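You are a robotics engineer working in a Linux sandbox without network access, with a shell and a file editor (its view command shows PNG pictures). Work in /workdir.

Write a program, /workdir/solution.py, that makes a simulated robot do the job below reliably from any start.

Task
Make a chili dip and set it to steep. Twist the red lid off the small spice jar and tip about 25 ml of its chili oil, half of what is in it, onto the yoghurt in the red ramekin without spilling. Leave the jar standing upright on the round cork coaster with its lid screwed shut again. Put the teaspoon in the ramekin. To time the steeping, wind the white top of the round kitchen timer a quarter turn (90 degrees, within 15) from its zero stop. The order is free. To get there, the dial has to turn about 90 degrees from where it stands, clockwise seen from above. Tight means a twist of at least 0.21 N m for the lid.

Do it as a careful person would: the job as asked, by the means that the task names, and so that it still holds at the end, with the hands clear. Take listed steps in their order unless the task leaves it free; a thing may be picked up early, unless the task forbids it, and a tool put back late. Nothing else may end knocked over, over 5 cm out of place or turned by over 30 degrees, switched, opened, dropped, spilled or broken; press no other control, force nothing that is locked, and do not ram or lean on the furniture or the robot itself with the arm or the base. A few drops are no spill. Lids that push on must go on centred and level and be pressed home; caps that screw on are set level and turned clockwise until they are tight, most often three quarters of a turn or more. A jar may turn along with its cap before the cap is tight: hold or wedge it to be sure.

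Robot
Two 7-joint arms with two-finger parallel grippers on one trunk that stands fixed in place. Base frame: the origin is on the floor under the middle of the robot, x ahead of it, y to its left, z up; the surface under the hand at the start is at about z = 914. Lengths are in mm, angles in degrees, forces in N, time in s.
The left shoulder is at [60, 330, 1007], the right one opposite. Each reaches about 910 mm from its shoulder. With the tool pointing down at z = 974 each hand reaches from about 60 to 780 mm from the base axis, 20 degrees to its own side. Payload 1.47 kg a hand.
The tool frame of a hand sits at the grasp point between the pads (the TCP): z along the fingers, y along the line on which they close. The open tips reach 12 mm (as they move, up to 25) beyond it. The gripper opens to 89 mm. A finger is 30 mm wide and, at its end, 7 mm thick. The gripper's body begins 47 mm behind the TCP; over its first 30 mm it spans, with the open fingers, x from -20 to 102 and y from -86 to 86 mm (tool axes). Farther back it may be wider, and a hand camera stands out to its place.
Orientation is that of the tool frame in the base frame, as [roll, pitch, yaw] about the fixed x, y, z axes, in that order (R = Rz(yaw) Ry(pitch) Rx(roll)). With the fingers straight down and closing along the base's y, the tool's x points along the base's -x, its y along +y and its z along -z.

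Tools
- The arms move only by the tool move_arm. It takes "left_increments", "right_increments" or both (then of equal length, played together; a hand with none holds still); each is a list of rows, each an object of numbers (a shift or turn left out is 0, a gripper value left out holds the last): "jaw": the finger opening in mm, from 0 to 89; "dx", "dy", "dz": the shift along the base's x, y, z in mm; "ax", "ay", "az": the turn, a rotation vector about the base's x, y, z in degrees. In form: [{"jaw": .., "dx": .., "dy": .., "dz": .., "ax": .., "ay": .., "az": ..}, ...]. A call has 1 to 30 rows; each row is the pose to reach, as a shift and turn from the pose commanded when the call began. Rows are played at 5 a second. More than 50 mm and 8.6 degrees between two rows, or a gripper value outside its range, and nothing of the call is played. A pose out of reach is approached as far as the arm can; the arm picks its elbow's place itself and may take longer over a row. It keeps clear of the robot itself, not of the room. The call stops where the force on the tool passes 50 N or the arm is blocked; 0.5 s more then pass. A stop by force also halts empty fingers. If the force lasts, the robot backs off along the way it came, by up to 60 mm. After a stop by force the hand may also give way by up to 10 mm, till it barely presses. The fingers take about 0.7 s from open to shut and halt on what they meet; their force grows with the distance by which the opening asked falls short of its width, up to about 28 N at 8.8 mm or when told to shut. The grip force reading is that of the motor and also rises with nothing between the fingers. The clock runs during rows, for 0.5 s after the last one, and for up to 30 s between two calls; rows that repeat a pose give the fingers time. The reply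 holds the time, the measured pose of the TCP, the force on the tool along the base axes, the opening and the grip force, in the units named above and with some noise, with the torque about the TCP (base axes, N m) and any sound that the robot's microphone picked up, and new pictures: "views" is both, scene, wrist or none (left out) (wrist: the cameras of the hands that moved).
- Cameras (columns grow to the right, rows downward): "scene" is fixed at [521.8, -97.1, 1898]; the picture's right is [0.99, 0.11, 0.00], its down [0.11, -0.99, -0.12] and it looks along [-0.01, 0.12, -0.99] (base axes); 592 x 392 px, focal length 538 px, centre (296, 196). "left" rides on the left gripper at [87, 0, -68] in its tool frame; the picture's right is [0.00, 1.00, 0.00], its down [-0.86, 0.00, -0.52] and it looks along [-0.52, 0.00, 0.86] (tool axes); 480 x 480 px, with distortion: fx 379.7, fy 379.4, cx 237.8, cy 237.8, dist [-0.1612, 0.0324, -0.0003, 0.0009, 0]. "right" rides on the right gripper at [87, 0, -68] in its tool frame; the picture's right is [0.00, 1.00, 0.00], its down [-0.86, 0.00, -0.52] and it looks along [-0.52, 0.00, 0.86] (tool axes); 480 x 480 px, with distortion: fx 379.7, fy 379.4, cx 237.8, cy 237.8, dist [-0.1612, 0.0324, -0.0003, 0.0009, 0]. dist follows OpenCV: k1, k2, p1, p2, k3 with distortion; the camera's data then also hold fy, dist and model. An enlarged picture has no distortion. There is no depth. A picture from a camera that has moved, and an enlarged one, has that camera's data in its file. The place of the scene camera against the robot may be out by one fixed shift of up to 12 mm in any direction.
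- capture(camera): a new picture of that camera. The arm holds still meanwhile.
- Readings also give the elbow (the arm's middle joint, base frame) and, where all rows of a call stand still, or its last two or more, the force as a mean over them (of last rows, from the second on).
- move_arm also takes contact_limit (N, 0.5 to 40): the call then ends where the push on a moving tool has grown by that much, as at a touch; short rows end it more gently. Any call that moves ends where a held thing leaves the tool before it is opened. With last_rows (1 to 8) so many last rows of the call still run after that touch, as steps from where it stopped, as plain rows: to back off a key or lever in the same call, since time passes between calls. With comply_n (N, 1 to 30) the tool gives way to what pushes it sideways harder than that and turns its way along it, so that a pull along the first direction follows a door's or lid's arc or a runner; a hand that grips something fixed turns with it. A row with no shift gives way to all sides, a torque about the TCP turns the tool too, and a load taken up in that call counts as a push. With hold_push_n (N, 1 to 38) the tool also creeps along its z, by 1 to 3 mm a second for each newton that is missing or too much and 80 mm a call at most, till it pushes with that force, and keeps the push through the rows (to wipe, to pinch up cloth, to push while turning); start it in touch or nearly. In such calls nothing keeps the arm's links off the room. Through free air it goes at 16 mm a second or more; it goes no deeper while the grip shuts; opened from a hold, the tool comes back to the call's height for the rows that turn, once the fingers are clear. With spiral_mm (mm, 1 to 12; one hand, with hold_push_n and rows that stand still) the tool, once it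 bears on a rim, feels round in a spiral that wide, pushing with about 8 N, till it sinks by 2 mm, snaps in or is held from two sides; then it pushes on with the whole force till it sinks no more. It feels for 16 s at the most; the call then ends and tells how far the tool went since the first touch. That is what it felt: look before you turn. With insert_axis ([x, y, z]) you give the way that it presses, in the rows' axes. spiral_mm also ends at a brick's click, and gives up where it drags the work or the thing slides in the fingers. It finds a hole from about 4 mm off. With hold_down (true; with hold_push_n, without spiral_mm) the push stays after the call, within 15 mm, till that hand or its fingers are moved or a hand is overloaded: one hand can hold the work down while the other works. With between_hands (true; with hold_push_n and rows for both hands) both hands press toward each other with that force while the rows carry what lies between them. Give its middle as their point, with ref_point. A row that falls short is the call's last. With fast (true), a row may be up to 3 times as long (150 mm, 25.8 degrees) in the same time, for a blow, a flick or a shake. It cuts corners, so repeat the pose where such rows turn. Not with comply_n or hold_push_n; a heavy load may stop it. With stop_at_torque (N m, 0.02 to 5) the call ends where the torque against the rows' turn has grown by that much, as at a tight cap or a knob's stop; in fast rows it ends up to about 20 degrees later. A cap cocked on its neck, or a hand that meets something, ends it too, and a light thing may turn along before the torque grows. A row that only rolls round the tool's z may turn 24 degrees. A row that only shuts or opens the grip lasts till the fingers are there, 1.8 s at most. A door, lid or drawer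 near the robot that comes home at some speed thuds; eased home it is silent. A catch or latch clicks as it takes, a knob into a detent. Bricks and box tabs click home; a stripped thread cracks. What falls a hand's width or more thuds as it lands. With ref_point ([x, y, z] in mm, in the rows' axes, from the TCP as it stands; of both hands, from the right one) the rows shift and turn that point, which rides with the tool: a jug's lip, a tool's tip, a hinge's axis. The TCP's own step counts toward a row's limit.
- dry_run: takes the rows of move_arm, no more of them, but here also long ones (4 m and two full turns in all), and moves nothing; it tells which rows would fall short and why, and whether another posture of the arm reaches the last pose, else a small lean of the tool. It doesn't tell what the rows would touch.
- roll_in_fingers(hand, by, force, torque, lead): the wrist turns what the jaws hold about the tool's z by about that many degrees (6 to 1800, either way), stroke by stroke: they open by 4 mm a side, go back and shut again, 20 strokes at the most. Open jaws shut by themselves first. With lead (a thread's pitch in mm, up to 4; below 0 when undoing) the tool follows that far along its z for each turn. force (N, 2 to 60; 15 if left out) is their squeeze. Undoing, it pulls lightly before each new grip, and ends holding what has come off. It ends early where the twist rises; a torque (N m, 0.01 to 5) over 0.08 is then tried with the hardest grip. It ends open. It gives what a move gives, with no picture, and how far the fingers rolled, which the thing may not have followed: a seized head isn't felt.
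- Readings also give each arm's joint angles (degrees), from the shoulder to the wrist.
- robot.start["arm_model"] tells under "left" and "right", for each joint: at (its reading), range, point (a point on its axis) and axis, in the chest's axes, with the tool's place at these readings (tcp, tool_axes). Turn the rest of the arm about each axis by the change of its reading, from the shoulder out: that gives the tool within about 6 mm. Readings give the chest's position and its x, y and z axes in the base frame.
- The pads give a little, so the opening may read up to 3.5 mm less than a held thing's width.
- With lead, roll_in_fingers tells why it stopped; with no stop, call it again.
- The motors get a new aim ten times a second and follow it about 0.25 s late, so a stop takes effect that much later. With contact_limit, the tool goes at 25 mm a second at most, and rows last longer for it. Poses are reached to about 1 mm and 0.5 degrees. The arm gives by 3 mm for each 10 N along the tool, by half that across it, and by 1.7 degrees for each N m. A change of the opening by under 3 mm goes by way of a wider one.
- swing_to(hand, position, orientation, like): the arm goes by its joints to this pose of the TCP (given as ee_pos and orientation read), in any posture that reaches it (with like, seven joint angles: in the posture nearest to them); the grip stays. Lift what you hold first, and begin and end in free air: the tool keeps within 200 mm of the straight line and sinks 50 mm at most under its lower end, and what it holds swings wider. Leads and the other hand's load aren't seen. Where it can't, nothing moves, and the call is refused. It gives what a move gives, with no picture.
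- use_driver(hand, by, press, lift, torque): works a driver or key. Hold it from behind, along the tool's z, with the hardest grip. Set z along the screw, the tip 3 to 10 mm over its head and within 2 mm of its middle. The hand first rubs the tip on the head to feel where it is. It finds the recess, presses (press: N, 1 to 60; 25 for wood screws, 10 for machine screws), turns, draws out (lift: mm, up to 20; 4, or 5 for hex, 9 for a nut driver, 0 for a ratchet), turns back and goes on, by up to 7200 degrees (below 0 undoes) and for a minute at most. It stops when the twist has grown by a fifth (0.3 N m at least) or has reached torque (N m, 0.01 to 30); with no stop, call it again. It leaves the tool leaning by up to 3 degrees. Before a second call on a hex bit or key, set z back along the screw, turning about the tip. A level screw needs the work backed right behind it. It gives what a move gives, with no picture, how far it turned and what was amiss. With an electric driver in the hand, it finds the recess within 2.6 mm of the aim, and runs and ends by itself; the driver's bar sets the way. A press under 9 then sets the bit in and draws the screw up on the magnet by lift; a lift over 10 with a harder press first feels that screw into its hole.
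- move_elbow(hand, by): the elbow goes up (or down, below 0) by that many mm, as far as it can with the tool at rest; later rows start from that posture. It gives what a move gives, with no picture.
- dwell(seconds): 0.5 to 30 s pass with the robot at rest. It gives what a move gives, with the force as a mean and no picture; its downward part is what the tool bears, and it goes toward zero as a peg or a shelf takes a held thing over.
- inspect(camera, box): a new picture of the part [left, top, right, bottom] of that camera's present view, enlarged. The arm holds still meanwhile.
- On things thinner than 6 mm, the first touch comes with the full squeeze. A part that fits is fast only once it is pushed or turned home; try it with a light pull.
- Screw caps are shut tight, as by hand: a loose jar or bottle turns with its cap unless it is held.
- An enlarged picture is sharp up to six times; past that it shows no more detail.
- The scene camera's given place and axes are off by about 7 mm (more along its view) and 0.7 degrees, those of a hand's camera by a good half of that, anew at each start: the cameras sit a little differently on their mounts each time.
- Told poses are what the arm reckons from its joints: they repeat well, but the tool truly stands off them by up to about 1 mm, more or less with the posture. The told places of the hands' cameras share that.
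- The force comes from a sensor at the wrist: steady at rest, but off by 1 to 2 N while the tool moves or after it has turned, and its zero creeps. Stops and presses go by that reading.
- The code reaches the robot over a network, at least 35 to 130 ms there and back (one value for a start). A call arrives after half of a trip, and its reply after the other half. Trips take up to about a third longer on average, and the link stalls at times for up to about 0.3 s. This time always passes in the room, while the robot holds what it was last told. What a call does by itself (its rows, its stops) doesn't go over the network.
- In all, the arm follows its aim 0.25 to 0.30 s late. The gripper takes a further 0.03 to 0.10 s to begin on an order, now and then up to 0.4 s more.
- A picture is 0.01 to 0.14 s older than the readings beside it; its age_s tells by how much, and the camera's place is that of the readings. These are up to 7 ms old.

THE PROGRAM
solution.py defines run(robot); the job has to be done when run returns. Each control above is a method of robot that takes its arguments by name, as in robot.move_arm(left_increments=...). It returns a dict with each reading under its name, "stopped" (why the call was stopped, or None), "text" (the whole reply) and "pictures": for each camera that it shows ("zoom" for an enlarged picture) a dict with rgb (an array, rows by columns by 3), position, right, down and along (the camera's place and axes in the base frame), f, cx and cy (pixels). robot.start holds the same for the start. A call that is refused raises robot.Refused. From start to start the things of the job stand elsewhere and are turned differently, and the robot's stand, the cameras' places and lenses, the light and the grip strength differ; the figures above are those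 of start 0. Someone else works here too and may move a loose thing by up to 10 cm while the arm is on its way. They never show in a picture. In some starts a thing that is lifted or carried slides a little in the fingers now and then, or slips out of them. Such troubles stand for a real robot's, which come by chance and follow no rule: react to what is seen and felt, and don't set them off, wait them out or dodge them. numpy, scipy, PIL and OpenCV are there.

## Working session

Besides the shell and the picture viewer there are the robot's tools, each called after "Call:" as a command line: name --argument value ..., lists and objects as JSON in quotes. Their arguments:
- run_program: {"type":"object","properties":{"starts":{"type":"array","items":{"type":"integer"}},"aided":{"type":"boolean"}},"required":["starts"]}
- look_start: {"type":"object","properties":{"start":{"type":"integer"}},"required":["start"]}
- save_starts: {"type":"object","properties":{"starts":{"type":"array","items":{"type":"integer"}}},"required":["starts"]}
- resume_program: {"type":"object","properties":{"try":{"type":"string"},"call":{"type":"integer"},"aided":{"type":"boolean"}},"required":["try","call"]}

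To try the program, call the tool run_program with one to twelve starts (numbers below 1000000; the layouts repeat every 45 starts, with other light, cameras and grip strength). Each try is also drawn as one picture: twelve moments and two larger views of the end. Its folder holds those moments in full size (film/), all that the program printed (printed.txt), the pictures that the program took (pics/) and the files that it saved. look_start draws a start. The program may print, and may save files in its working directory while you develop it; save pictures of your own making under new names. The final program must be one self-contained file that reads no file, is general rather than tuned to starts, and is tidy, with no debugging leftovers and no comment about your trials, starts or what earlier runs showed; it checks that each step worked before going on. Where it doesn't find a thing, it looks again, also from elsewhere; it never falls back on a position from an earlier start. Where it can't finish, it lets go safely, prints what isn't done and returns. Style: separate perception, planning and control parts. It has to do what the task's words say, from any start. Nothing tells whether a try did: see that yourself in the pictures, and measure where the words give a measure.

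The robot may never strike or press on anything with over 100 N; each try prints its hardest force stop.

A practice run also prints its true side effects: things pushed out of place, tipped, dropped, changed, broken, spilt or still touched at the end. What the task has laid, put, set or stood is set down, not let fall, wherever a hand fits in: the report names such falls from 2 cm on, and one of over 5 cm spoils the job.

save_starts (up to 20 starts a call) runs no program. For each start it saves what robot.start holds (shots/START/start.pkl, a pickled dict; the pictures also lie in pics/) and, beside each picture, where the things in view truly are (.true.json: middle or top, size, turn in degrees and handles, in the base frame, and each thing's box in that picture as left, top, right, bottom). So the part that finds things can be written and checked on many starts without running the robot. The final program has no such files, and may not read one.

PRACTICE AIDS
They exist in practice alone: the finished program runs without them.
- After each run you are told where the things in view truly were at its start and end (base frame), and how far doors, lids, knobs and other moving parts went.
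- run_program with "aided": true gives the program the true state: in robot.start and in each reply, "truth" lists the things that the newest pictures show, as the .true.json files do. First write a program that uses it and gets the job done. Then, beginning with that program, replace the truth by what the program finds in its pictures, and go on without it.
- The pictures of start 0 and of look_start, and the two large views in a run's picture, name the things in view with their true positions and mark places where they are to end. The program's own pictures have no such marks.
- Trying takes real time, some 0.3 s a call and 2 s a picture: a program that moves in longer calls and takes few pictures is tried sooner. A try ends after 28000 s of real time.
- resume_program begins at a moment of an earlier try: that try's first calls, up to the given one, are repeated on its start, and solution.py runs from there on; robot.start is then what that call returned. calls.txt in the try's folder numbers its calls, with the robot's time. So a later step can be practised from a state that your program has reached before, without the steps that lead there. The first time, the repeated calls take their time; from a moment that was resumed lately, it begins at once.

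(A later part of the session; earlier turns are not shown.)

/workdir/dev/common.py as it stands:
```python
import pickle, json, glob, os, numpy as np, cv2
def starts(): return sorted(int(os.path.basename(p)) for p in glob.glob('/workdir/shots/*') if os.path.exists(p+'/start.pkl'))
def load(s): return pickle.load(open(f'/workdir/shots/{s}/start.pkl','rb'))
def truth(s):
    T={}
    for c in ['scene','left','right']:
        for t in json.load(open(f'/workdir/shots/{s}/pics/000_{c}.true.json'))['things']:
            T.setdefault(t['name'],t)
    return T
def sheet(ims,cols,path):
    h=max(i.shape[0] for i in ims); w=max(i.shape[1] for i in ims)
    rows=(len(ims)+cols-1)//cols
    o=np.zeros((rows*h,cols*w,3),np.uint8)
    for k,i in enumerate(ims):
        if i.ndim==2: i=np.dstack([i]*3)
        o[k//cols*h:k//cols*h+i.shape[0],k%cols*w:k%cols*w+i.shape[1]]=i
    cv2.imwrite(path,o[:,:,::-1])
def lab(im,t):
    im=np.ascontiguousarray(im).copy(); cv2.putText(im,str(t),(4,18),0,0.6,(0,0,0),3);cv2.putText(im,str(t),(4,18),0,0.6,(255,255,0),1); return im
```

```bash
cd /workdir/dev; python3 -c "
from common import *
S=starts()
for s in [43,88,133,178]:
    if s in S: print(s,truth(s)['spice jar'],truth(s).get('lid'))
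for s in S[:46]:
    d=load(s)
    print(s,d['left_ee_pos'],d['left_orientation'],d['right_ee_pos'],d['right_orientation'],d['chest position'],d['left_joint angles'],d['right_joint angles'],[round(d['pictures'][c]['f']) for c in ['scene','left','right']], d['pictures']['left']['rgb'].shape)
"
```

```text
43 {'name': 'spice jar', 'centre': [272.0, 175.0, 935.0], 'size': [43.0, 43.0, 100.0], 'yaw': 94.0, 'tilt': 90, 'foot_top_z': [908.0, 961.0], 'box': [320, 158, 346, 193]} {'name': 'lid', 'centre': [316.0, 178.0, 935.0], 'size': [39.0, 39.0, 18.0], 'yaw': 94.0, 'tilt': 90, 'foot_top_z': [911.0, 958.0], 'box': [333, 188, 350, 200]}
88 {'name': 'spice jar', 'centre': [272.0, 175.0, 935.0], 'size': [43.0, 43.0, 100.0], 'yaw': 94.0, 'tilt': 90, 'foot_top_z': [908.0, 961.0], 'box': [235, 132, 276, 157]} {'name': 'lid', 'centre': [316.0, 178.0, 935.0], 'size': [39.0, 39.0, 18.0], 'yaw': 94.0, 'tilt': 90, 'foot_top_z': [911.0, 958.0], 'box': [273, 140, 284, 158]}
133 {'name': 'spice jar', 'centre': [272.0, 175.0, 935.0], 'size': [43.0, 43.0, 100.0], 'yaw': 94.0, 'tilt': 90, 'foot_top_z': [908.0, 961.0], 'box': [339, 145, 358, 180]} {'name': 'lid', 'centre': [316.0, 178.0, 935.0], 'size': [39.0, 39.0, 18.0], 'yaw': 94.0, 'tilt': 90, 'foot_top_z': [911.0, 958.0], 'box': [338, 177, 354, 188]}
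178 {'name': 'spice jar', 'centre': [272.0, 175.0, 935.0], 'size': [43.0, 43.0, 100.0], 'yaw': 94.0, 'tilt': 90, 'foot_top_z': [908.0, 961.0], 'box': [331, 151, 347, 181]} {'name': 'lid', 'centre': [316.0, 178.0, 935.0], 'size': [39.0, 39.0, 18.0], 'yaw': 94.0, 'tilt': 90, 'foot_top_z': [911.0, 958.0], 'box': [332, 180, 346, 190]}
0 [368.5, 133.2, 1218.4] [180.0, 0.0, 180.0] [305.7, -94.9, 1249.2] [180.0, 0.0, -180.0] [-0.0, 0.0, 1006.9] [51.3, -15.0, -14.4, 89.7, -3.8, 104.8, -143.6] [37.8, -15.9, 4.3, 85.3, 1.2, 110.6, -137.6] [538, 380, 380] (480, 480, 3)
1 [384.6, 73.3, 1217.9] [180.0, 0.0, -180.0] [319.7, -226.6, 1223.8] [180.0, 0.0, -180.0] [0.1, -0.2, 1007.0] [36.7, -5.1, 1.5, 80.5, 0.1, 104.6, -141.8] [65.6, -34.0, -23.6, 100.0, -13.9, 111.2, -139.4] [538, 380, 380] (480, 480, 3)
3 [305.2, 245.8, 1198.0] [-180.0, 0.1, -180.0] [385.9, -66.2, 1194.7] [180.0, 0.0, 180.0] [-0.0, -0.2, 1007.0] [42.3, -36.6, -12.4, 109.1, -7.7, 106.6, -149.9] [33.8, -6.3, 4.6, 86.0, 0.5, 100.3, -141.5] [365, 380, 380] (480, 480, 3)
4 [302.7, 106.5, 1290.1] [180.0, -0.1, -180.0] [339.5, -195.4, 1274.4] [-180.0, 0.0, 180.0] [0.1, 0.1, 1007.1] [36.8, -12.0, 4.4, 73.2, 1.1, 118.8, -138.4] [76.8, -23.2, -31.3, 81.5, -13.4, 117.9, -138.7] [351, 380, 380] (480, 480, 3)
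5 [327.0, 215.8, 1207.9] [180.0, -0.1, -180.0] [327.2, -330.6, 1208.9] [180.0, 0.0, 180.0] [0.1, -0.1, 1006.9] [66.1, -33.6, -24.3, 102.7, -13.8, 108.1, -138.8] [72.7, -47.9, -31.6, 103.5, -25.9, 117.2, -142.3] [466, 380, 380] (480, 480, 3)
6 [354.7, 166.7, 1253.5] [-179.9, 0.1, -179.9] [376.1, -108.5, 1220.8] [180.0, 0.0, -180.0] [0.0, 0.1, 1007.0] [83.3, -22.1, -35.7, 84.1, -13.8, 113.4, -136.0] [44.2, -10.5, -7.6, 85.5, -1.4, 104.9, -143.7] [522, 380, 380] (480, 480, 3)
7 [305.9, 243.8, 1228.3] [-179.9, 0.1, -180.0] [318.9, -32.3, 1170.8] [-180.0, 0.0, -180.0] [0.1, -0.1, 1007.0] [45.8, -33.6, -13.9, 101.3, -8.2, 111.2, -148.9] [43.5, -12.9, 4.5, 96.7, 1.0, 96.1, -131.9] [538, 380, 380] (480, 480, 3)
8 [317.9, 42.9, 1171.6] [-179.9, 0.1, 180.0] [308.1, -241.6, 1200.6] [180.0, 0.0, -180.0] [-0.3, -0.2, 1007.0] [39.4, -14.6, 7.0, 98.2, 1.7, 96.2, -133.6] [67.3, -40.4, -24.0, 107.3, -16.3, 109.8, -137.0] [423, 380, 380] (480, 480, 3)
9 [272.2, 169.2, 1290.9] [180.0, 0.1, 180.0] [314.9, -58.7, 1231.3] [179.9, -0.1, 180.0] [0.0, 0.1, 1007.0] [43.1, -23.0, -3.3, 82.5, -1.5, 120.4, -140.7] [39.3, -12.0, 5.8, 85.1, 1.4, 106.8, -134.5] [456, 380, 380] (480, 480, 3)
10 [361.3, 150.9, 1209.8] [-180.0, 0.1, 180.0] [364.3, -142.3, 1225.0] [-179.9, 0.0, 180.0] [-0.1, 0.0, 1006.9] [55.4, -19.3, -17.7, 94.6, -6.0, 103.7, -142.8] [58.5, -16.5, -20.0, 89.2, -5.8, 106.3, -142.3] [538, 380, 380] (480, 480, 3)
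11 [367.0, 136.2, 1218.7] [-180.0, 0.0, -180.0] [343.7, -187.4, 1214.0] [180.0, 0.0, -180.0] [-0.0, -0.0, 1007.0] [59.6, -16.3, -20.6, 90.2, -5.9, 105.0, -141.8] [65.9, -27.3, -24.7, 98.0, -11.5, 106.8, -139.7] [445, 380, 380] (480, 480, 3)
12 [367.0, 135.0, 1231.2] [180.0, 0.0, -180.0] [281.9, -151.6, 1280.8] [180.0, 0.2, -179.9] [-0.2, 0.2, 1007.2] [44.3, -13.7, -9.2, 86.6, -2.2, 107.0, -145.3] [52.7, -21.8, -8.3, 83.6, -3.6, 117.9, -136.8] [388, 380, 380] (480, 480, 3)
13 [301.3, 109.4, 1258.0] [180.0, 0.0, 180.0] [342.2, -190.9, 1232.2] [-179.9, 0.0, -180.0] [0.0, 0.2, 1007.2] [46.4, -17.2, -2.8, 84.8, -0.9, 112.4, -136.5] [69.6, -26.6, -26.7, 93.5, -12.4, 110.2, -139.0] [538, 380, 380] (480, 480, 3)
14 [385.4, 69.4, 1170.8] [180.0, 0.0, 180.0] [296.5, -255.2, 1252.6] [179.9, -0.1, -179.9] [-0.0, -0.1, 1006.9] [33.6, -8.6, 4.5, 92.5, 0.7, 96.1, -141.9] [66.5, -36.7, -22.7, 95.3, -15.1, 118.3, -139.3] [424, 380, 380] (480, 480, 3)
15 [353.1, 169.0, 1219.7] [-180.0, 0.0, 180.0] [309.9, -81.4, 1279.0] [180.0, 0.0, 179.9] [-0.1, 0.1, 1007.0] [43.0, -20.4, -9.9, 94.5, -3.6, 105.6, -147.2] [44.9, -9.5, 0.0, 73.3, 0.0, 116.2, -135.1] [538, 380, 380] (480, 480, 3)
16 [317.6, 43.6, 1170.6] [179.9, 0.0, -179.9] [347.8, -180.2, 1219.3] [180.0, 0.0, 180.0] [-0.2, 0.0, 1007.1] [43.6, -14.6, 3.6, 98.4, 0.9, 96.2, -132.7] [65.7, -25.2, -24.7, 95.7, -10.7, 107.2, -140.1] [538, 380, 380] (480, 480, 3)
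17 [311.2, 74.9, 1238.6] [-180.0, 0.0, 180.0] [344.1, -187.1, 1207.2] [180.0, 0.0, -180.0] [0.1, -0.1, 1007.1] [39.5, -13.8, 4.5, 85.4, 1.2, 108.4, -135.8] [65.9, -27.9, -24.7, 99.7, -11.7, 105.7, -139.4] [538, 380, 380] (480, 480, 3)
18 [354.3, 167.3, 1202.7] [-179.8, 0.0, -179.9] [364.2, -142.9, 1200.6] [-180.0, 0.1, -179.9] [-0.1, 0.2, 1007.0] [53.5, -22.6, -17.0, 98.5, -6.5, 103.1, -143.7] [64.7, -19.9, -24.1, 95.8, -8.2, 102.3, -139.9] [538, 380, 380] (480, 480, 3)
19 [354.1, 167.5, 1205.2] [-179.9, 0.0, 180.0] [310.4, -79.5, 1283.8] [-180.0, 0.0, 180.0] [-0.1, 0.1, 1007.0] [49.5, -22.0, -14.3, 98.0, -5.4, 103.3, -145.0] [39.6, -8.4, 4.4, 71.0, 0.8, 117.3, -135.7] [496, 380, 380] (480, 480, 3)
20 [340.1, 193.6, 1275.6] [-180.0, 0.1, 179.9] [313.7, -62.8, 1246.3] [180.0, 0.1, -179.9] [0.1, 0.1, 1006.9] [53.2, -18.9, -17.9, 81.4, -6.4, 116.4, -146.7] [40.7, -11.0, 4.7, 81.3, 0.9, 109.6, -134.5] [538, 380, 380] (480, 480, 3)
21 [364.7, 143.0, 1199.2] [-180.0, 0.0, 180.0] [296.9, -119.6, 1281.1] [179.7, 0.0, 180.0] [-0.2, 0.0, 1007.0] [49.6, -18.3, -13.4, 96.2, -4.2, 101.6, -144.0] [41.6, -15.9, -0.1, 79.0, 0.2, 116.8, -138.5] [472, 380, 380] (480, 480, 3)
22 [345.7, 184.0, 1193.5] [180.0, 0.0, 180.0] [357.7, -159.1, 1191.6] [180.0, 0.0, 180.0] [-0.1, 0.2, 1006.9] [62.6, -27.9, -22.9, 102.7, -10.8, 103.1, -140.3] [65.8, -23.9, -24.8, 100.0, -10.0, 101.7, -139.2] [538, 380, 380] (480, 480, 3)
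23 [379.2, 96.7, 1226.1] [-180.0, -0.1, 180.0] [283.3, -149.6, 1280.8] [180.0, 0.0, 180.0] [0.1, -0.1, 1006.9] [37.0, -8.0, -0.7, 82.1, -0.1, 106.0, -143.8] [50.7, -21.2, -7.2, 83.1, -2.9, 117.9, -137.4] [422, 380, 380] (480, 480, 3)
24 [342.6, 189.3, 1223.5] [180.0, 0.0, 179.9] [362.3, -148.5, 1255.6] [180.0, 0.0, 180.0] [0.2, 0.0, 1006.8] [58.4, -25.3, -20.4, 95.9, -9.0, 107.7, -142.9] [57.7, -13.9, -20.2, 81.2, -5.1, 111.8, -143.8] [333, 380, 380] (480, 480, 3)
25 [313.0, 68.6, 1280.7] [180.0, -0.1, 180.0] [303.7, -248.0, 1283.4] [-180.0, -0.1, 179.9] [0.0, -0.1, 1006.9] [38.6, -7.0, 6.2, 70.2, 0.9, 116.8, -134.8] [78.7, -33.3, -27.9, 84.7, -18.0, 124.1, -135.3] [421, 380, 380] (480, 480, 3)
26 [330.1, 211.0, 1260.0] [-180.0, 0.0, -180.0] [327.0, -329.9, 1229.7] [-180.0, 0.0, -180.0] [0.0, 0.0, 1006.8] [74.0, -28.1, -28.4, 88.0, -14.4, 116.4, -138.0] [84.3, -49.9, -32.6, 97.3, -29.8, 123.9, -135.8] [538, 380, 380] (480, 480, 3)
27 [335.8, 201.7, 1244.1] [-180.0, 0.0, -180.0] [303.5, -102.5, 1285.6] [180.0, 0.0, -180.0] [0.1, -0.2, 1006.9] [62.2, -25.8, -22.6, 91.7, -10.4, 112.0, -142.3] [38.1, -12.0, 3.7, 74.3, 0.9, 117.8, -137.9] [538, 380, 380] (480, 480, 3)
28 [308.5, 86.9, 1254.9] [180.0, 0.0, -180.0] [322.6, -222.3, 1226.1] [-180.0, 0.0, -180.0] [-0.3, -0.0, 1007.0] [31.6, -14.0, 9.6, 82.2, 2.5, 111.6, -138.2] [65.8, -32.9, -23.8, 98.9, -13.6, 111.2, -139.5] [414, 380, 380] (480, 480, 3)
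29 [309.2, 84.4, 1278.6] [-179.9, 0.0, -179.9] [343.9, -185.9, 1274.6] [-179.9, 0.0, -179.7] [-0.0, 0.1, 1006.8] [39.6, -10.1, 3.9, 73.9, 0.8, 116.1, -136.1] [70.7, -20.0, -28.5, 80.4, -10.7, 117.0, -141.4] [486, 380, 380] (480, 480, 3)
30 [324.0, 219.1, 1206.0] [180.0, 0.0, 179.9] [302.3, -106.8, 1277.6] [180.0, 0.0, -180.0] [-0.2, -0.0, 1006.9] [53.7, -32.2, -17.8, 104.1, -9.8, 106.6, -144.5] [42.2, -14.0, 0.3, 77.8, 0.1, 116.2, -137.4] [538, 380, 380] (480, 480, 3)
31 [312.3, 73.2, 1266.6] [-180.0, 0.0, -179.9] [348.4, -180.2, 1255.9] [-179.9, -0.1, 180.0] [-0.0, 0.1, 1006.9] [38.3, -9.9, 5.9, 76.1, 1.1, 113.7, -135.5] [77.5, -22.8, -32.1, 85.0, -13.1, 114.2, -137.8] [538, 380, 380] (480, 480, 3)
32 [338.3, 197.5, 1231.7] [180.0, 0.0, 180.0] [308.9, -85.6, 1254.2] [-180.0, 0.0, 180.0] [-0.1, -0.0, 1007.1] [60.0, -26.2, -21.3, 94.7, -9.8, 109.6, -142.6] [39.2, -13.7, 3.9, 82.3, 1.0, 111.4, -136.5] [385, 380, 380] (480, 480, 3)
33 [330.3, 210.6, 1191.3] [180.0, 0.0, 180.0] [373.0, -116.7, 1215.6] [179.9, 0.0, -179.8] [-0.1, 0.1, 1007.0] [43.2, -30.4, -11.9, 106.7, -6.1, 103.0, -148.4] [54.6, -13.0, -16.3, 88.3, -3.7, 104.0, -142.3] [458, 380, 380] (480, 480, 3)
34 [280.5, 153.6, 1299.8] [-180.0, -0.1, -180.0] [370.2, -126.6, 1213.0] [-179.7, -0.1, -179.7] [-0.1, 0.1, 1006.9] [48.5, -18.9, -6.1, 77.2, -2.3, 121.6, -138.6] [60.5, -15.1, -21.0, 90.1, -5.7, 104.2, -141.5] [496, 380, 380] (480, 480, 3)
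35 [310.2, 80.7, 1273.9] [-180.0, 0.0, -179.9] [332.4, -207.7, 1201.7] [180.0, 0.1, -179.9] [-0.0, 0.1, 1007.1] [39.8, -10.1, 4.1, 74.9, 0.8, 115.2, -135.8] [68.8, -33.4, -25.8, 103.4, -14.6, 106.8, -137.5] [407, 380, 380] (480, 480, 3)
36 [328.3, 213.8, 1251.3] [-180.0, 0.0, 180.0] [299.7, -113.7, 1281.1] [179.9, 0.0, 179.8] [-0.0, 0.1, 1007.2] [58.2, -26.6, -20.4, 91.3, -9.8, 113.6, -144.1] [41.8, -14.6, 0.2, 77.7, 0.1, 116.9, -137.8] [538, 380, 380] (480, 480, 3)
37 [304.8, 98.1, 1264.9] [-179.9, 0.0, 180.0] [296.0, -121.9, 1276.7] [180.0, 0.0, 180.0] [-0.0, 0.0, 1007.0] [32.6, -14.6, 7.9, 80.9, 2.2, 113.5, -138.9] [44.4, -16.8, -2.0, 80.5, -0.7, 116.2, -137.9] [377, 380, 380] (480, 480, 3)
38 [297.6, 118.9, 1290.7] [-179.9, 0.2, -180.0] [331.3, -208.6, 1218.3] [179.9, 0.1, -180.0] [0.0, -0.0, 1007.1] [52.9, -14.5, -7.9, 75.4, -2.3, 118.7, -135.9] [71.5, -32.6, -26.9, 99.4, -15.0, 109.5, -136.8] [538, 380, 380] (480, 480, 3)
39 [356.6, 161.6, 1208.4] [179.9, -0.1, 179.9] [299.4, -114.4, 1272.7] [180.0, 0.0, 180.0] [0.0, 0.0, 1007.0] [62.0, -22.1, -22.5, 96.1, -8.5, 104.4, -141.1] [42.1, -16.0, -0.1, 80.7, 0.0, 115.3, -138.0] [431, 380, 380] (480, 480, 3)
40 [325.2, 218.1, 1247.1] [179.9, 0.0, -180.0] [327.2, -330.3, 1229.5] [179.9, 0.0, -180.0] [0.1, -0.1, 1006.9] [79.2, -32.9, -29.8, 92.3, -17.5, 115.9, -134.3] [59.6, -39.9, -28.3, 99.2, -19.7, 115.8, -151.7] [457, 380, 380] (480, 480, 3)
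41 [312.3, 70.3, 1238.0] [180.0, 0.1, -180.0] [324.2, -220.3, 1243.3] [180.0, 0.0, 179.9] [-0.0, -0.2, 1006.9] [39.9, -13.2, 4.6, 84.9, 1.1, 108.1, -135.3] [76.6, -33.1, -28.6, 93.7, -16.8, 115.1, -135.2] [516, 380, 380] (480, 480, 3)
42 [322.8, 222.0, 1269.0] [-180.0, 0.0, -180.0] [318.2, -36.6, 1171.1] [180.0, 0.0, 180.0] [-0.0, -0.0, 1007.1] [55.7, -25.4, -19.2, 87.0, -9.1, 116.9, -145.9] [43.3, -13.5, 4.4, 97.4, 1.0, 96.1, -132.4] [488, 380, 380] (480, 480, 3)
43 [296.2, 256.2, 1295.4] [180.0, 0.0, -179.8] [318.1, -41.5, 1171.7] [180.0, 0.0, 179.9] [-0.0, 0.0, 1007.0] [70.9, -31.0, -24.8, 82.1, -15.5, 125.5, -139.7] [41.5, -14.3, 5.4, 98.0, 1.3, 96.2, -133.0] [424, 380, 380] (480, 480, 3)
44 [313.2, 68.4, 1254.3] [180.0, 0.0, 180.0] [340.4, -193.6, 1260.9] [-179.9, 0.1, 179.8] [-0.1, 0.3, 1007.0] [40.7, -10.7, 4.2, 79.4, 0.9, 111.3, -134.9] [70.8, -23.7, -27.7, 85.8, -12.0, 115.0, -139.8] [406, 380, 380] (480, 480, 3)
45 [371.0, 126.0, 1213.4] [-180.0, 0.0, -180.0] [294.0, -126.5, 1273.8] [180.0, 0.1, -179.9] [0.0, -0.2, 1006.8] [42.5, -13.9, -7.3, 90.2, -1.8, 103.7, -144.9] [45.6, -18.1, -3.1, 82.3, -1.1, 115.7, -137.9] [439, 380, 380] (480, 480, 3)
46 [312.5, 70.7, 1273.1] [180.0, 0.0, 180.0] [283.7, -149.0, 1276.4] [-180.0, 0.0, 180.0] [0.0, 0.1, 1007.1] [41.4, -8.5, 3.6, 73.3, 0.6, 115.2, -134.8] [51.1, -21.7, -7.3, 84.4, -3.0, 117.1, -137.1] [538, 380, 380] (480, 480, 3)
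```

```bash
cd /workdir/dev; python3 -c "
from common import *
import cv2
ims=[cv2.imread(f'/workdir/runs/004_start43/pics/000_{c}.png')[:,:,::-1] for c in ['scene','left','right']]
ims+= [load(88)['pictures'][c]['rgb'] for c in ['scene','left','right']]
sheet(ims,3,'../view/a.png')
"
```

```text
(no output)
```

View /workdir/view/a.png

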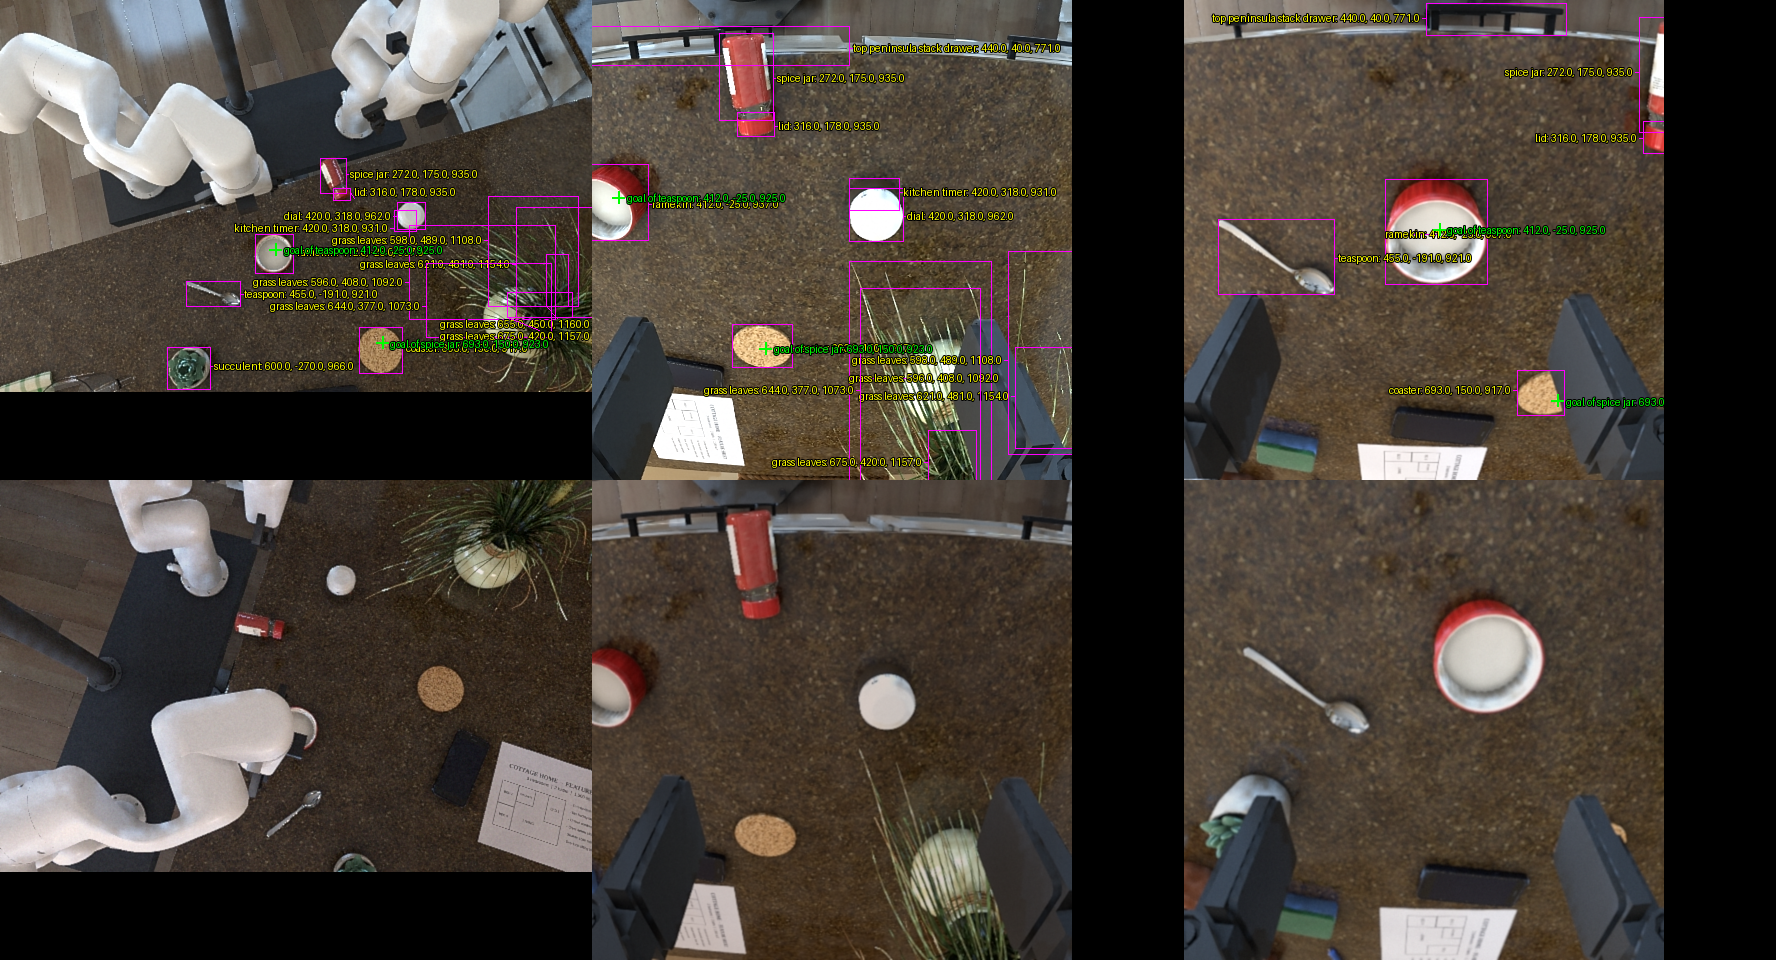

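```bash
cd /workdir/dev; cat > lib0.py <<'E'
import numpy as np, cv2, pickle, math
from scipy.spatial.transform import Rotation as Rot
np.set_printoptions(precision=2, suppress=True, linewidth=200)
def rv(v): return Rot.from_rotvec(np.radians(np.asarray(v,float))).as_matrix()
def rvec(R): return np.degrees(Rot.from_matrix(R).as_rotvec())
def rpy(o): return Rot.from_euler('xyz',o,degrees=True).as_matrix()
def torpy(R): return Rot.from_matrix(R).as_euler('xyz',degrees=True)
def Rz(a): return rv([0,0,a])
def Ry(a): return rv([0,a,0])
def Rx(a): return rv([a,0,0])
DOWN=rpy([180,0,180])
def hand(yaw,lean=0): return Rz(yaw)@Ry(-lean)@DOWN
class Kin:
    def __init__(s,start,side):
        m=start['arm_model'][side]; c=np.array(start['chest position'])
        s.q0=np.array(m['at']); s.lim=np.array(m['range']); s.pt=np.array(m['point'])+c
        s.ax=np.array(m['axis']); s.ax/=np.linalg.norm(s.ax,axis=1)[:,None]
        s.p0=np.array(m['tcp'])+c; s.R0=Rot.from_matrix(np.array(m['tool_axes']).T).as_matrix()
        s.K=[np.array([[0,-a[2],a[1]],[a[2],0,-a[0]],[-a[1],a[0],0]]) for a in s.ax]
        s.K2=[k@k for k in s.K]
    def fk(s,q):
        R=np.eye(3); t=np.zeros(3); P=np.empty((7,3)); A=np.empty((7,3))
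        for i,d in enumerate(np.radians(q-s.q0)):
            P[i]=R@s.pt[i]+t; A[i]=R@s.ax[i]
            R=R@(np.eye(3)+math.sin(d)*s.K[i]+(1-math.cos(d))*s.K2[i])
            t=P[i]-R@s.pt[i]
        return R@s.p0+t,R@s.R0,P,A
    def ik(s,p,R,q,it=60):
        q=np.array(q,float)
        for _ in range(it):
            pp,RR,P,A=s.fk(q)
            e=np.r_[p-pp,200*cv2.Rodrigues(R@RR.T)[0].ravel()]
            n=np.linalg.norm(e)
            if n<0.3: break
            J=np.vstack([np.cross(A,pp-P).T,200*A.T])
            e*=min(1,80/n)
            q=np.clip(q+np.degrees(J.T@np.linalg.solve(J@J.T+100*np.eye(6),e)),s.lim[:,0]+2,s.lim[:,1]-2)
        return q,n
class Bot:
    def __init__(s,robot):
        s.r=robot; s.last=robot.start; s.cmd={h:s.pose(h) for h in ('left','right')}; s.n=0
    def pose(s,h): return np.array(s.last[h+'_ee_pos']),rpy(s.last[h+'_orientation'])
    def q(s,h): return np.array(s.last[h+'_joint angles'])
    def rows(s,h,poses,jaw=None):
        p0,R0=s.cmd[h]; out=[]
        for p,R in poses:
            d=p-p0; a=rvec(R@R0.T)
            row=dict(zip(['dx','dy','dz','ax','ay','az'],map(float,np.r_[d,a])))
            if jaw is not None: row['jaw']=float(jaw)
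            out.append(row)
        return out
    def play(s,h,poses,jaw=None,**kw):
        for i in range(0,len(poses),30):
            ch=poses[i:i+30]
            s.last=s.r.move_arm(**{h+'_increments':s.rows(h,ch,jaw)},**kw)
            if s.last['stopped']:
                print('STOP',h,s.last['stopped']); s.cmd[h]=s.pose(h); return s.last
            s.cmd[h]=ch[-1]
        return s.last
    def go(s,h,p=None,R=None,jaw=None,step=35,turn=7,hold=0,**kw):
        p0,R0=s.cmd[h]; p=p0 if p is None else np.array(p,float); R=R0 if R is None else R
        a=rvec(R@R0.T); n=max(1,int(np.ceil(max(np.linalg.norm(p-p0)/step,np.linalg.norm(a)/turn))))
        return s.play(h,[(p0+(p-p0)*k/n,rv(a*k/n)@R0) for k in range(1,n+1)]+[(p,R)]*hold,jaw,**kw)
    def spin(s,h,ang,lead=0,turn=15,**kw):
        p0,R0=s.cmd[h]; n=int(np.ceil(abs(ang)/turn))
        return s.play(h,[(p0+R0[:,2]*lead*ang/360*k/n,R0@Rz(ang*k/n)) for k in range(1,n+1)],**kw)
    def swing(s,h,p,R,like=None):
        kw={} if like is None else {'like':[float(v) for v in like]}
        s.last=s.r.swing_to(hand=h,position=[float(v) for v in p],orientation=[float(v) for v in torpy(R)],**kw)
        s.cmd[h]=(np.array(p,float),R) if not s.last['stopped'] else s.pose(h)
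        return s.last
    def show(s,tag,hs=('left','right')):
        l=s.last
        for h in hs:
            p,R=s.pose(h)
            print(f"{tag:10s} t={l['t']} {h[0]} p={l[h+'_ee_pos']} dp={p-s.cmd[h][0]} dr={rvec(R@s.cmd[h][1].T)} F={l[h+'_ft_force']} T={l[h+'_ft_torque']} w={l[h+'_gripper_width']} g={l[h+'_finger_force']} q={l[h+'_joint angles']}")
    def truth(s,name,rep=None):
        for t in (rep or s.last).get('truth',[]) if isinstance((rep or s.last).get('truth',[]),list) else (rep or s.last)['truth']['things']:
            if t['name']==name: return t
    def save(s,pic,name):
        cv2.imwrite(name+'.png',pic['rgb'][:,:,::-1]); pickle.dump(pic,open(name+'.pkl','wb'))
E
cat > e1.py <<'E'
def run(robot):
    b=Bot(robot); print(robot.start['truth'])
    print([m for m in dir(robot) if not m.startswith('_')])
    j=np.array(b.truth('lid')['centre'])
    b.go('right',[300,-300,1250]); print(b.last['text']); print(b.last.keys()); b.show('r')
    b.go('left',j+[0,0,100]); b.show('above')
    r=robot.capture(camera='left'); print(r['text'], r.keys())
    r=robot.inspect(camera='left',box=[160,160,320,320]); print(r['text'],{k:(v.shape if k=='rgb' else v) for k,v in r['pictures']['zoom'].items()})
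    b.go('left',j+[0,0,6],jaw=70); b.show('at')
    r=robot.capture(camera='left')
    b.go('left',jaw=0); b.show('grip'); print(b.last['text'])
    r=robot.capture(camera='left')
    b.go('left',[480,0,1170],hand(0)); b.show('lift')
    b.last=robot.dwell(seconds=2); print(b.last['text'])
    # holder
    R=hand(40,90); p=np.array([480,0,1115])-R[:,2]*90
    r=robot.dry_run(right_increments=b.rows('right',[(p,R)])); print(r['text'])
    b.go('right',p,R); b.show('side')
    r=robot.capture(camera='right');print(r['truth'])
    r=robot.capture(camera='left')
    r=robot.capture(camera='scene')
    r=robot.inspect(camera='right',box=[120,80,360,320])
    r=robot.inspect(camera='scene',box=[100,80,400,380])
E
cat > mk.sh <<'E'
#!/bin/bash
cd /workdir/dev; cat "$@" > ../solution.py
E
chmod +x mk.sh; ./mk.sh lib0.py e1.py
python3 -c "
exec(open('lib0.py').read())
from common import *
d=load(0); k=Kin(d,'right'); q=np.array(d['right_joint angles'])
for yaw in [0,20,40,60,90]:
  for p in [[480,0,1115],[450,-50,1100],[550,-50,1100]]:
    qq=q
    for l in range(0,91,15): qq,n=k.ik(np.array(p),hand(yaw,l),qq)
    P=k.fk(qq)[2]
    print(yaw,p,qq,round(n,1),P[3],P[5])
"
```

```text
0 [480, 0, 1115] [  31.89  -10.93   23.99  135.9  -108.85   60.26  -47.7 ] 0.0 [  41.54 -316.3  1303.64] [ 233.24  -56.17 1166.07]
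0 [450, -50, 1100] [   7.65  -28.5    43.08  146.6  -105.71   45.98  -41.13] 0.0 [ -49.91 -308.54 1282.65] [ 203.24  -99.96 1157.17]
0 [550, -50, 1100] [  30.78   -7.27   12.05  134.57 -122.5    53.56  -40.94] 0.0 [  66.26 -313.47 1304.  ] [ 303.24  -99.77 1157.33]
20 [480, 0, 1115] [  13.66  -20.23   29.4   139.63 -140.41   34.59  -23.76] 0.1 [  -2.81 -318.7  1297.6 ] [ 258.55 -113.19 1184.5 ]
20 [450, -50, 1100] [ -47.07  -71.76   69.98  161.55  -15.14  -50.34 -104.57] 0.1 [ -89.54  -96.77 1115.65] [ 243.25 -203.46 1080.85]
20 [550, -50, 1100] [  15.5   -12.09   17.03  136.13 -158.82   35.66  -13.88] 0.0 [  44.07 -318.42 1303.87] [ 324.34 -151.54 1173.71]
40 [480, 0, 1115] [  14.8    -0.01   21.15  150.7    -4.65  -60.76 -173.  ] 16.5 [ 102.46 -299.13 1299.86] [ 292.92 -160.97 1039.14]
40 [450, -50, 1100] [   6.18   -6.18   22.52  161.05  -12.47  -66.32 -172.51] 0.0 [  74.42 -308.17 1303.37] [ 267.3  -216.17 1024.67]
40 [550, -50, 1100] [-109.28  -15.19  124.39  141.17  -25.38  -67.49 -156.08] 0.0 [ 135.73 -244.83 1281.84] [ 380.74 -232.17 1030.54]
60 [480, 0, 1115] [ -59.68   84.73  101.6   132.52 -149.14   14.72 -109.7 ] 0.0 [ 251.26 -554.95 1044.33] [ 418.51 -249.43 1089.35]
60 [450, -50, 1100] [ 107.9   -88.12  -79.72  141.8  -145.68   11.36 -115.49] 0.0 [ 199.1  -592.42 1025.85] [ 385.95 -297.96 1067.26]
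60 [550, -50, 1100] [ -57.87  116.    103.45  130.45 -117.08   27.08 -167.24] 0.2 [ 246.19 -530.32  889.48] [ 441.12 -272.06 1026.03]
90 [480, 0, 1115] [ -48.04  116.    112.22  129.25  -76.41   41.01 -173.  ] 93.8 [ 278.08 -499.72  896.36] [ 435.08 -239.16 1071.86]
90 [450, -50, 1100] [ 116.01 -114.    -74.85  139.41  -71.75   40.6  -173.  ] 109.3 [ 225.36 -553.29  900.27] [ 398.86 -288.78 1052.82]
90 [550, -50, 1100] [ -46.19  116.    119.55  119.85  -71.59   50.63 -173.  ] 120.6 [ 283.16 -496.54  901.78] [ 479.85 -279.73 1095.81]
```

Call:
run_program --starts '[0]' --aided true

```text
start 0: the program ran to its end; ended at 15 s after 17 calls; force stops 0; side effects: spice jar/cap is still touched; picture: runs/006_start0/film.png
truly, at the start (base frame, mm): spice jar middle [535.0, 111.0, 964.0], turned 9.0 degrees; ramekin middle [426.0, -172.0, 937.0], turned -26.0 degrees; coaster middle [408.0, 33.0, 917.0], turned -40.0 degrees; teaspoon middle [716.0, -131.0, 921.0], turned 71.0 degrees; dial middle [486.0, 193.0, 962.0], turned to 0.0 degrees (shut 0.0, open 355.0); lid middle [535.0, 111.0, 1008.0], turned 9.0 degrees; kitchen timer middle [486.0, 193.0, 931.0], turned -113.0 degrees; grass leaves middle [646.0, 358.0, 1092.0], turned to 1.4 degrees (shut -85.0, open 70.0); grass leaves middle [694.0, 327.0, 1073.0], turned to 0.3 degrees (shut -85.0, open 70.0)
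truly, at the end (base frame, mm): spice jar middle [479.0, 0.0, 1120.0], turned 9.0 degrees; ramekin middle [426.0, -172.0, 937.0], turned -26.0 degrees; coaster middle [408.0, 33.0, 917.0], turned -40.0 degrees; teaspoon middle [716.0, -131.0, 921.0], turned 71.0 degrees; dial middle [486.0, 193.0, 962.0], turned to 0.0 degrees (shut 0.0, open 355.0); lid middle [479.0, 0.0, 1164.0], turned 9.0 degrees; kitchen timer middle [486.0, 193.0, 931.0], turned -113.0 degrees; succulent middle [650.0, -320.0, 966.0], turned 20.0 degrees; grass leaves middle [646.0, 358.0, 1092.0], turned to 1.4 degrees (shut -85.0, open 70.0); grass leaves middle [694.0, 327.0, 1073.0], turned to 0.3 degrees (shut -85.0, open 70.0); mobile phone middle [820.0, -56.0, 920.0], turned -11.0 degrees; grass leaves middle [767.0, 327.0, 1084.0], turned to 0.1 degrees (shut -85.0, open 70.0); grass leaves middle [725.0, 370.0, 1157.0], turned to 0.0 degrees (shut -85.0, open 70.0)
truly, parts that move: dial turns from 0 (shut) to 355 (open) degrees: 0 at the start, 0 to 0 on the way, 0 at the end; grass leaves turns from -85 (shut) to 70 (open) degrees: 1.4 at the start, 1.4 to 1.4 on the way, 1.4 at the end; grass leaves turns from -85 (shut) to 70 (open) degrees: 0.3 at the start, 0 to 0.3 on the way, 0 at the end; grass leaves turns from -85 (shut) to 70 (open) degrees: 0.1 at the start, 0.1 to 0.2 on the way, 0.1 at the end; grass leaves turns from -85 (shut) to 70 (open) degrees: 0 at the start, 0 to 0.1 on the way, 0 at the end; top peninsula stack drawer slides from 0 (shut) to 380 (open) mm: 0 at the start, 0 to 0 on the way, 0 at the end; grass leaves turns from -85 (shut) to 70 (open) degrees: 0.1 at the start, 0.1 to 0.1 on the way, 0.1 at the end
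.9]
chest axes: [[1.0, 0.0, 0.0], [0.0, 1.0, 0.0], [0.0, 0.0, 1.0]]
every row is in reach
side       t=14.4 l p=[479.4, -0.1, 1169.6] dp=[-0.6 -0.1 -0.4] dr=[-0.   0.1  0.1] F=[0.3, 0.0, -1.9] T=[0.0, 0.05, 0.01] w=38.9 g=27.8 q=[50.9, 18.4, -18.0, 60.3, 5.7, 102.2, -145.0]
side       t=14.4 r p=[411.3, -58.2, 1115.4] dp=[ 0.24 -0.35  0.4 ] dr=[ 0.  -0.  -0.1] F=[-0.1, 0.7, -0.5] T=[0.04, -0.06, -0.08] w=88.7 g=0.2 q=[10.1, -18.1, 20.3, 167.8, -11.8, -62.3, -168.3]
[{'name': 'spice jar', 'centre': [480.0, 0.0, 1120.0], 'size': [43.0, 43.0, 100.0], 'yaw': 9.0, 'tilt': 0, 'foot_top_z': [1070.0, 1170.0]}, {'name': 'ramekin', 'centre': [426.0, -172.0, 937.0], 'size': [90.0, 88.0, 46.0], 'yaw': -26.0, 'tilt': 0, 'foot_top_z': [914.0, 960.0]}, {'name': 'coaster', 'centre': [408.0, 33.0, 917.0], 'size': [100.0, 100.0, 6.0], 'yaw': -40.0, 'tilt': 0, 'foot_top_z': [914.0, 920.0]}, {'name': 'teaspoon', 'centre': [716.0, -131.0, 921.0], 'size': [140.0, 29.0, 14.0], 'yaw': 71.0, 'tilt': 0, 'foot_top_z': [914.0, 928.0], 'handles': [[710.0, -149.0, 921.0]]}, {'name': 'dial', 'centre': [486.0, 193.0, 962.0], 'moves': 'turns', 'axis': [0.0, 0.0, -1.0], 'pivot': [486.0, 193.0, 953.0], 'now': 0.0, 'shut_open': [0.0, 355.0]}, {'name': 'lid', 'centre': [480.0, 0.0, 1164.0], 'size': [39.0, 39.0, 18.0], 'yaw': 9.0, 'tilt': 0, 'foot_top_z': [1155.0, 1173.0]}, {'name': 'kitchen timer', 'centre': [486.0, 193.0, 931.0], 'size': [62.0, 62.0, 34.0], 'yaw': -113.0, 'tilt': 0, 'foot_top_z': [914.0, 948.0]}, {'name': 'succulent', 'centre': [650.0, -320.0, 966.0], 'size': [84.0, 84.0, 105.0], 'yaw': 20.0, 'tilt': 0, 'foot_top_z': [914.0, 1019.0]}, {'name': 'grass leaves', 'centre': [646.0, 358.0, 1092.0], 'moves': 'turns', 'axis': [0.31, -0.95, 0.0], 'pivot': [753.0, 403.0, 1067.0], 'now': 1.4, 'shut_open':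 [-85.0, 70.0]}, {'name': 'grass leaves', 'centre': [694.0, 327.0, 1073.0], 'moves': 'turns', 'axis': [0.81, -0.59, 0.0], 'pivot': [759.0, 395.0, 1067.0], 'now': 0.3, 'shut_open': [-85.0, 70.0]}, {'name': 'mobile phone', 'centre': [820.0, -56.0, 920.0], 'size': [74.0, 152.0, 11.0], 'yaw': -11.0, 'tilt': 0, 'foot_top_z': [914.0, 925.0]}, {'name': 'grass leaves', 'centre': [767.0, 327.0, 1084.0], 'moves': 'turns', 'axis': [1.0, 0.0, 0.0], 'pivot': [768.0, 392.0, 1067.0], 'now': 0.1, 'shut_open': [-85.0, 70.0]}, {'name': 'grass leaves', 'centre': [725.0, 370.0, 1157.0], 'moves': 'turns', 'axis': [0.81, -0.59, 0.0], 'pivot': [759.0, 395.0, 1067.0], 'now': 0.0, 'shut_open': [-85.0, 70.0]}]
```

```bash
cd /workdir/runs/006_start0; ls -R . | head -60; cat calls.txt | cut -c1-200; grep -v "^\[{" printed.txt | cut -c1-330 | grep -v "^left_\|^right_\|^chest"; cd /workdir/dev; cat > sh.py <<'E'
import sys,glob,cv2
from common import *
def show(files,cols=3,out='/workdir/view/a.png',scale=1):
    ims=[]
    for f in files:
        im=cv2.imread(f)[:,:,::-1]
        if scale!=1: im=cv2.resize(im,None,fx=scale,fy=scale,interpolation=cv2.INTER_AREA)
        ims.append(lab(im,'/'.join(f.split('/')[-1:]).replace('.png','')))
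    sheet(ims,cols,out)
if __name__=='__main__':
    show(sys.argv[3:],int(sys.argv[1]),scale=float(sys.argv[2]))
E
python3 sh.py 3 1 $(ls ../runs/006_start0/pics/*.png | tail -9)
```

```text
.:
calls.txt
film
film.png
pics
printed.txt
solution.py

./film:
00_0s.png
01_0s.png
02_5s.png
03_5s.png
04_5s.png
05_11s.png
06_11s.png
07_15s.png
08_15s.png
09_15s.png
10_15s.png
11_15s.png

./pics:
000_left.json
000_left.png
000_right.json
000_right.png
000_scene.json
000_scene.png
003_left.json
003_left.png
004_zoom.json
004_zoom.png
007_left.json
007_left.png
009_left.json
009_left.png
015_right.json
015_right.png
016_left.json
016_left.png
017_scene.json
017_scene.png
018_zoom.json
018_zoom.png
019_zoom.json
019_zoom.png
1 1.9 s move_arm
2 3.7 s move_arm
3 3.8 s capture
4 3.8 s inspect
5 5.1 s move_arm
6 5.2 s capture
7 6.4 s move_arm
8 6.5 s capture
9 8.4 s move_arm
10 10.9 s dwell
11 11.0 s dry_run
12 14.4 s move_arm
13 14.5 s capture
14 14.6 s capture
15 14.6 s capture
16 14.7 s inspect
17 14.8 s inspect
['Refused', 'start']
t: 1.9
right joints allow a turn about the tool's z of: [360.0, -90.0]
dict_keys(['stopped', 'text', 't', 'left_ee_pos', 'left_orientation', 'left_ft_force', 'left_ft_torque', 'left_gripper_width', 'left_finger_force', 'left_joint angles', 'left_elbow', 'right_ee_pos', 'right_orientation', 'right_ft_force', 'right_ft_torque', 'right_gripper_width', 'right_finger_force', 'right_joint angles', 'right
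r          t=1.9 l p=[368.5, 133.2, 1218.4] dp=[0. 0. 0.] dr=[-0.   0.   0.1] F=[0.1, 0.0, 0.0] T=[-0.01, 0.01, -0.01] w=88.7 g=0.0 q=[51.3, -15.0, -14.4, 89.7, -3.8, 104.8, -143.6]
r          t=1.9 r p=[300.0, -300.5, 1249.2] dp=[ 0.  -0.5 -0.8] dr=[ 0.1  0.1 -0. ] F=[0.4, -0.1, 0.0] T=[0.01, 0.06, 0.01] w=88.7 g=0.0 q=[33.8, -34.1, -13.0, 97.5, -7.9, 115.7, -160.5]
above      t=3.7 l p=[535.4, 110.9, 1107.8] dp=[ 0.4 -0.1 -0.2] dr=[-0.   0.1  0.1] F=[0.1, 0.0, 0.3] T=[0.0, 0.02, 0.0] w=88.7 g=0.0 q=[43.4, 10.8, -21.7, 81.2, 4.0, 88.8, -157.9]
above      t=3.7 r p=[299.7, -300.3, 1249.6] dp=[-0.3 -0.3 -0.4] dr=[0. 0. 0.] F=[-0.1, -0.4, 0.2] T=[0.07, -0.02, 0.0] w=88.7 g=0.1 q=[33.8, -34.1, -12.9, 97.4, -8.0, 115.8, -160.4]
taken dict_keys(['stopped', 'text', 'taken', 'truth', 'pictures'])
2.95 times; it has an f, cx and cy of its own {'position': array([ 448.9,  110.6, 1175.2]), 'right': array([-0.,  1.,  0.]), 'down': array([0.86, 0.  , 0.51]), 'along': array([ 0.51,  0.  , -0.86]), 'f': 1121.8, 'cx': 233.3, 'cy': 233.1, 'age_s': 0.026, 'rgb': (480, 480, 3)}
at         t=5.1 l p=[534.3, 111.2, 1014.4] dp=[-0.7  0.2  0.4] dr=[-0.   0.1  0.1] F=[-0.1, 0.0, 0.3] T=[0.01, -0.02, 0.0] w=70.0 g=0.1 q=[43.2, 9.3, -20.1, 98.4, 3.3, 72.9, -157.6]
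at         t=5.1 r p=[299.7, -300.2, 1249.6] dp=[-0.3 -0.2 -0.4] dr=[0. 0. 0.] F=[0.1, -0.2, 0.1] T=[0.03, 0.04, 0.0] w=88.7 g=0.2 q=[33.8, -34.1, -12.9, 97.4, -8.0, 115.8, -160.5]
grip       t=6.4 l p=[535.0, 111.2, 1014.1] dp=[0.  0.2 0.1] dr=[-0.   0.1  0.1] F=[-0.3, 0.2, 0.4] T=[0.03, 0.05, 0.01] w=38.9 g=28.1 q=[43.1, 9.5, -20.1, 98.3, 3.4, 73.0, -157.6]
grip       t=6.4 r p=[299.8, -300.3, 1249.6] dp=[-0.2 -0.3 -0.4] dr=[0. 0. 0.] F=[0.3, 0.0, 0.0] T=[0.0, 0.05, 0.0] w=88.7 g=0.0 q=[33.8, -34.1, -12.9, 97.4, -8.0, 115.8, -160.5]
t: 6.4
left joints allow a turn about the tool's z of: [20.0, -360.0]
lift       t=8.4 l p=[479.7, -0.5, 1169.0] dp=[-0.3 -0.5 -1. ] dr=[0.1 0.1 0.1] F=[0.2, 0.0, -1.9] T=[-0.01, 0.02, 0.0] w=38.9 g=27.9 q=[51.0, 18.4, -18.1, 60.3, 5.7, 102.2, -145.0]
lift       t=8.4 r p=[299.9, -300.2, 1249.6] dp=[-0.1 -0.2 -0.4] dr=[-0.1 -0.  -0. ] F=[-0.1, -0.1, -0.1] T=[0.01, -0.02, 0.0] w=88.7 g=0.1 q=[33.8, -34.0, -12.9, 97.4, -8.0, 115.8, -160.4]
t: 10.9
every row is in reach
side       t=14.4 l p=[479.4, -0.1, 1169.6] dp=[-0.6 -0.1 -0.4] dr=[-0.   0.1  0.1] F=[0.3, 0.0, -1.9] T=[0.0, 0.05, 0.01] w=38.9 g=27.8 q=[50.9, 18.4, -18.0, 60.3, 5.7, 102.2, -145.0]
side       t=14.4 r p=[411.3, -58.2, 1115.4] dp=[ 0.24 -0.35  0.4 ] dr=[ 0.  -0.  -0.1] F=[-0.1, 0.7, -0.5] T=[0.04, -0.06, -0.08] w=88.7 g=0.2 q=[10.1, -18.1, 20.3, 167.8, -11.8, -62.3, -168.3]
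```

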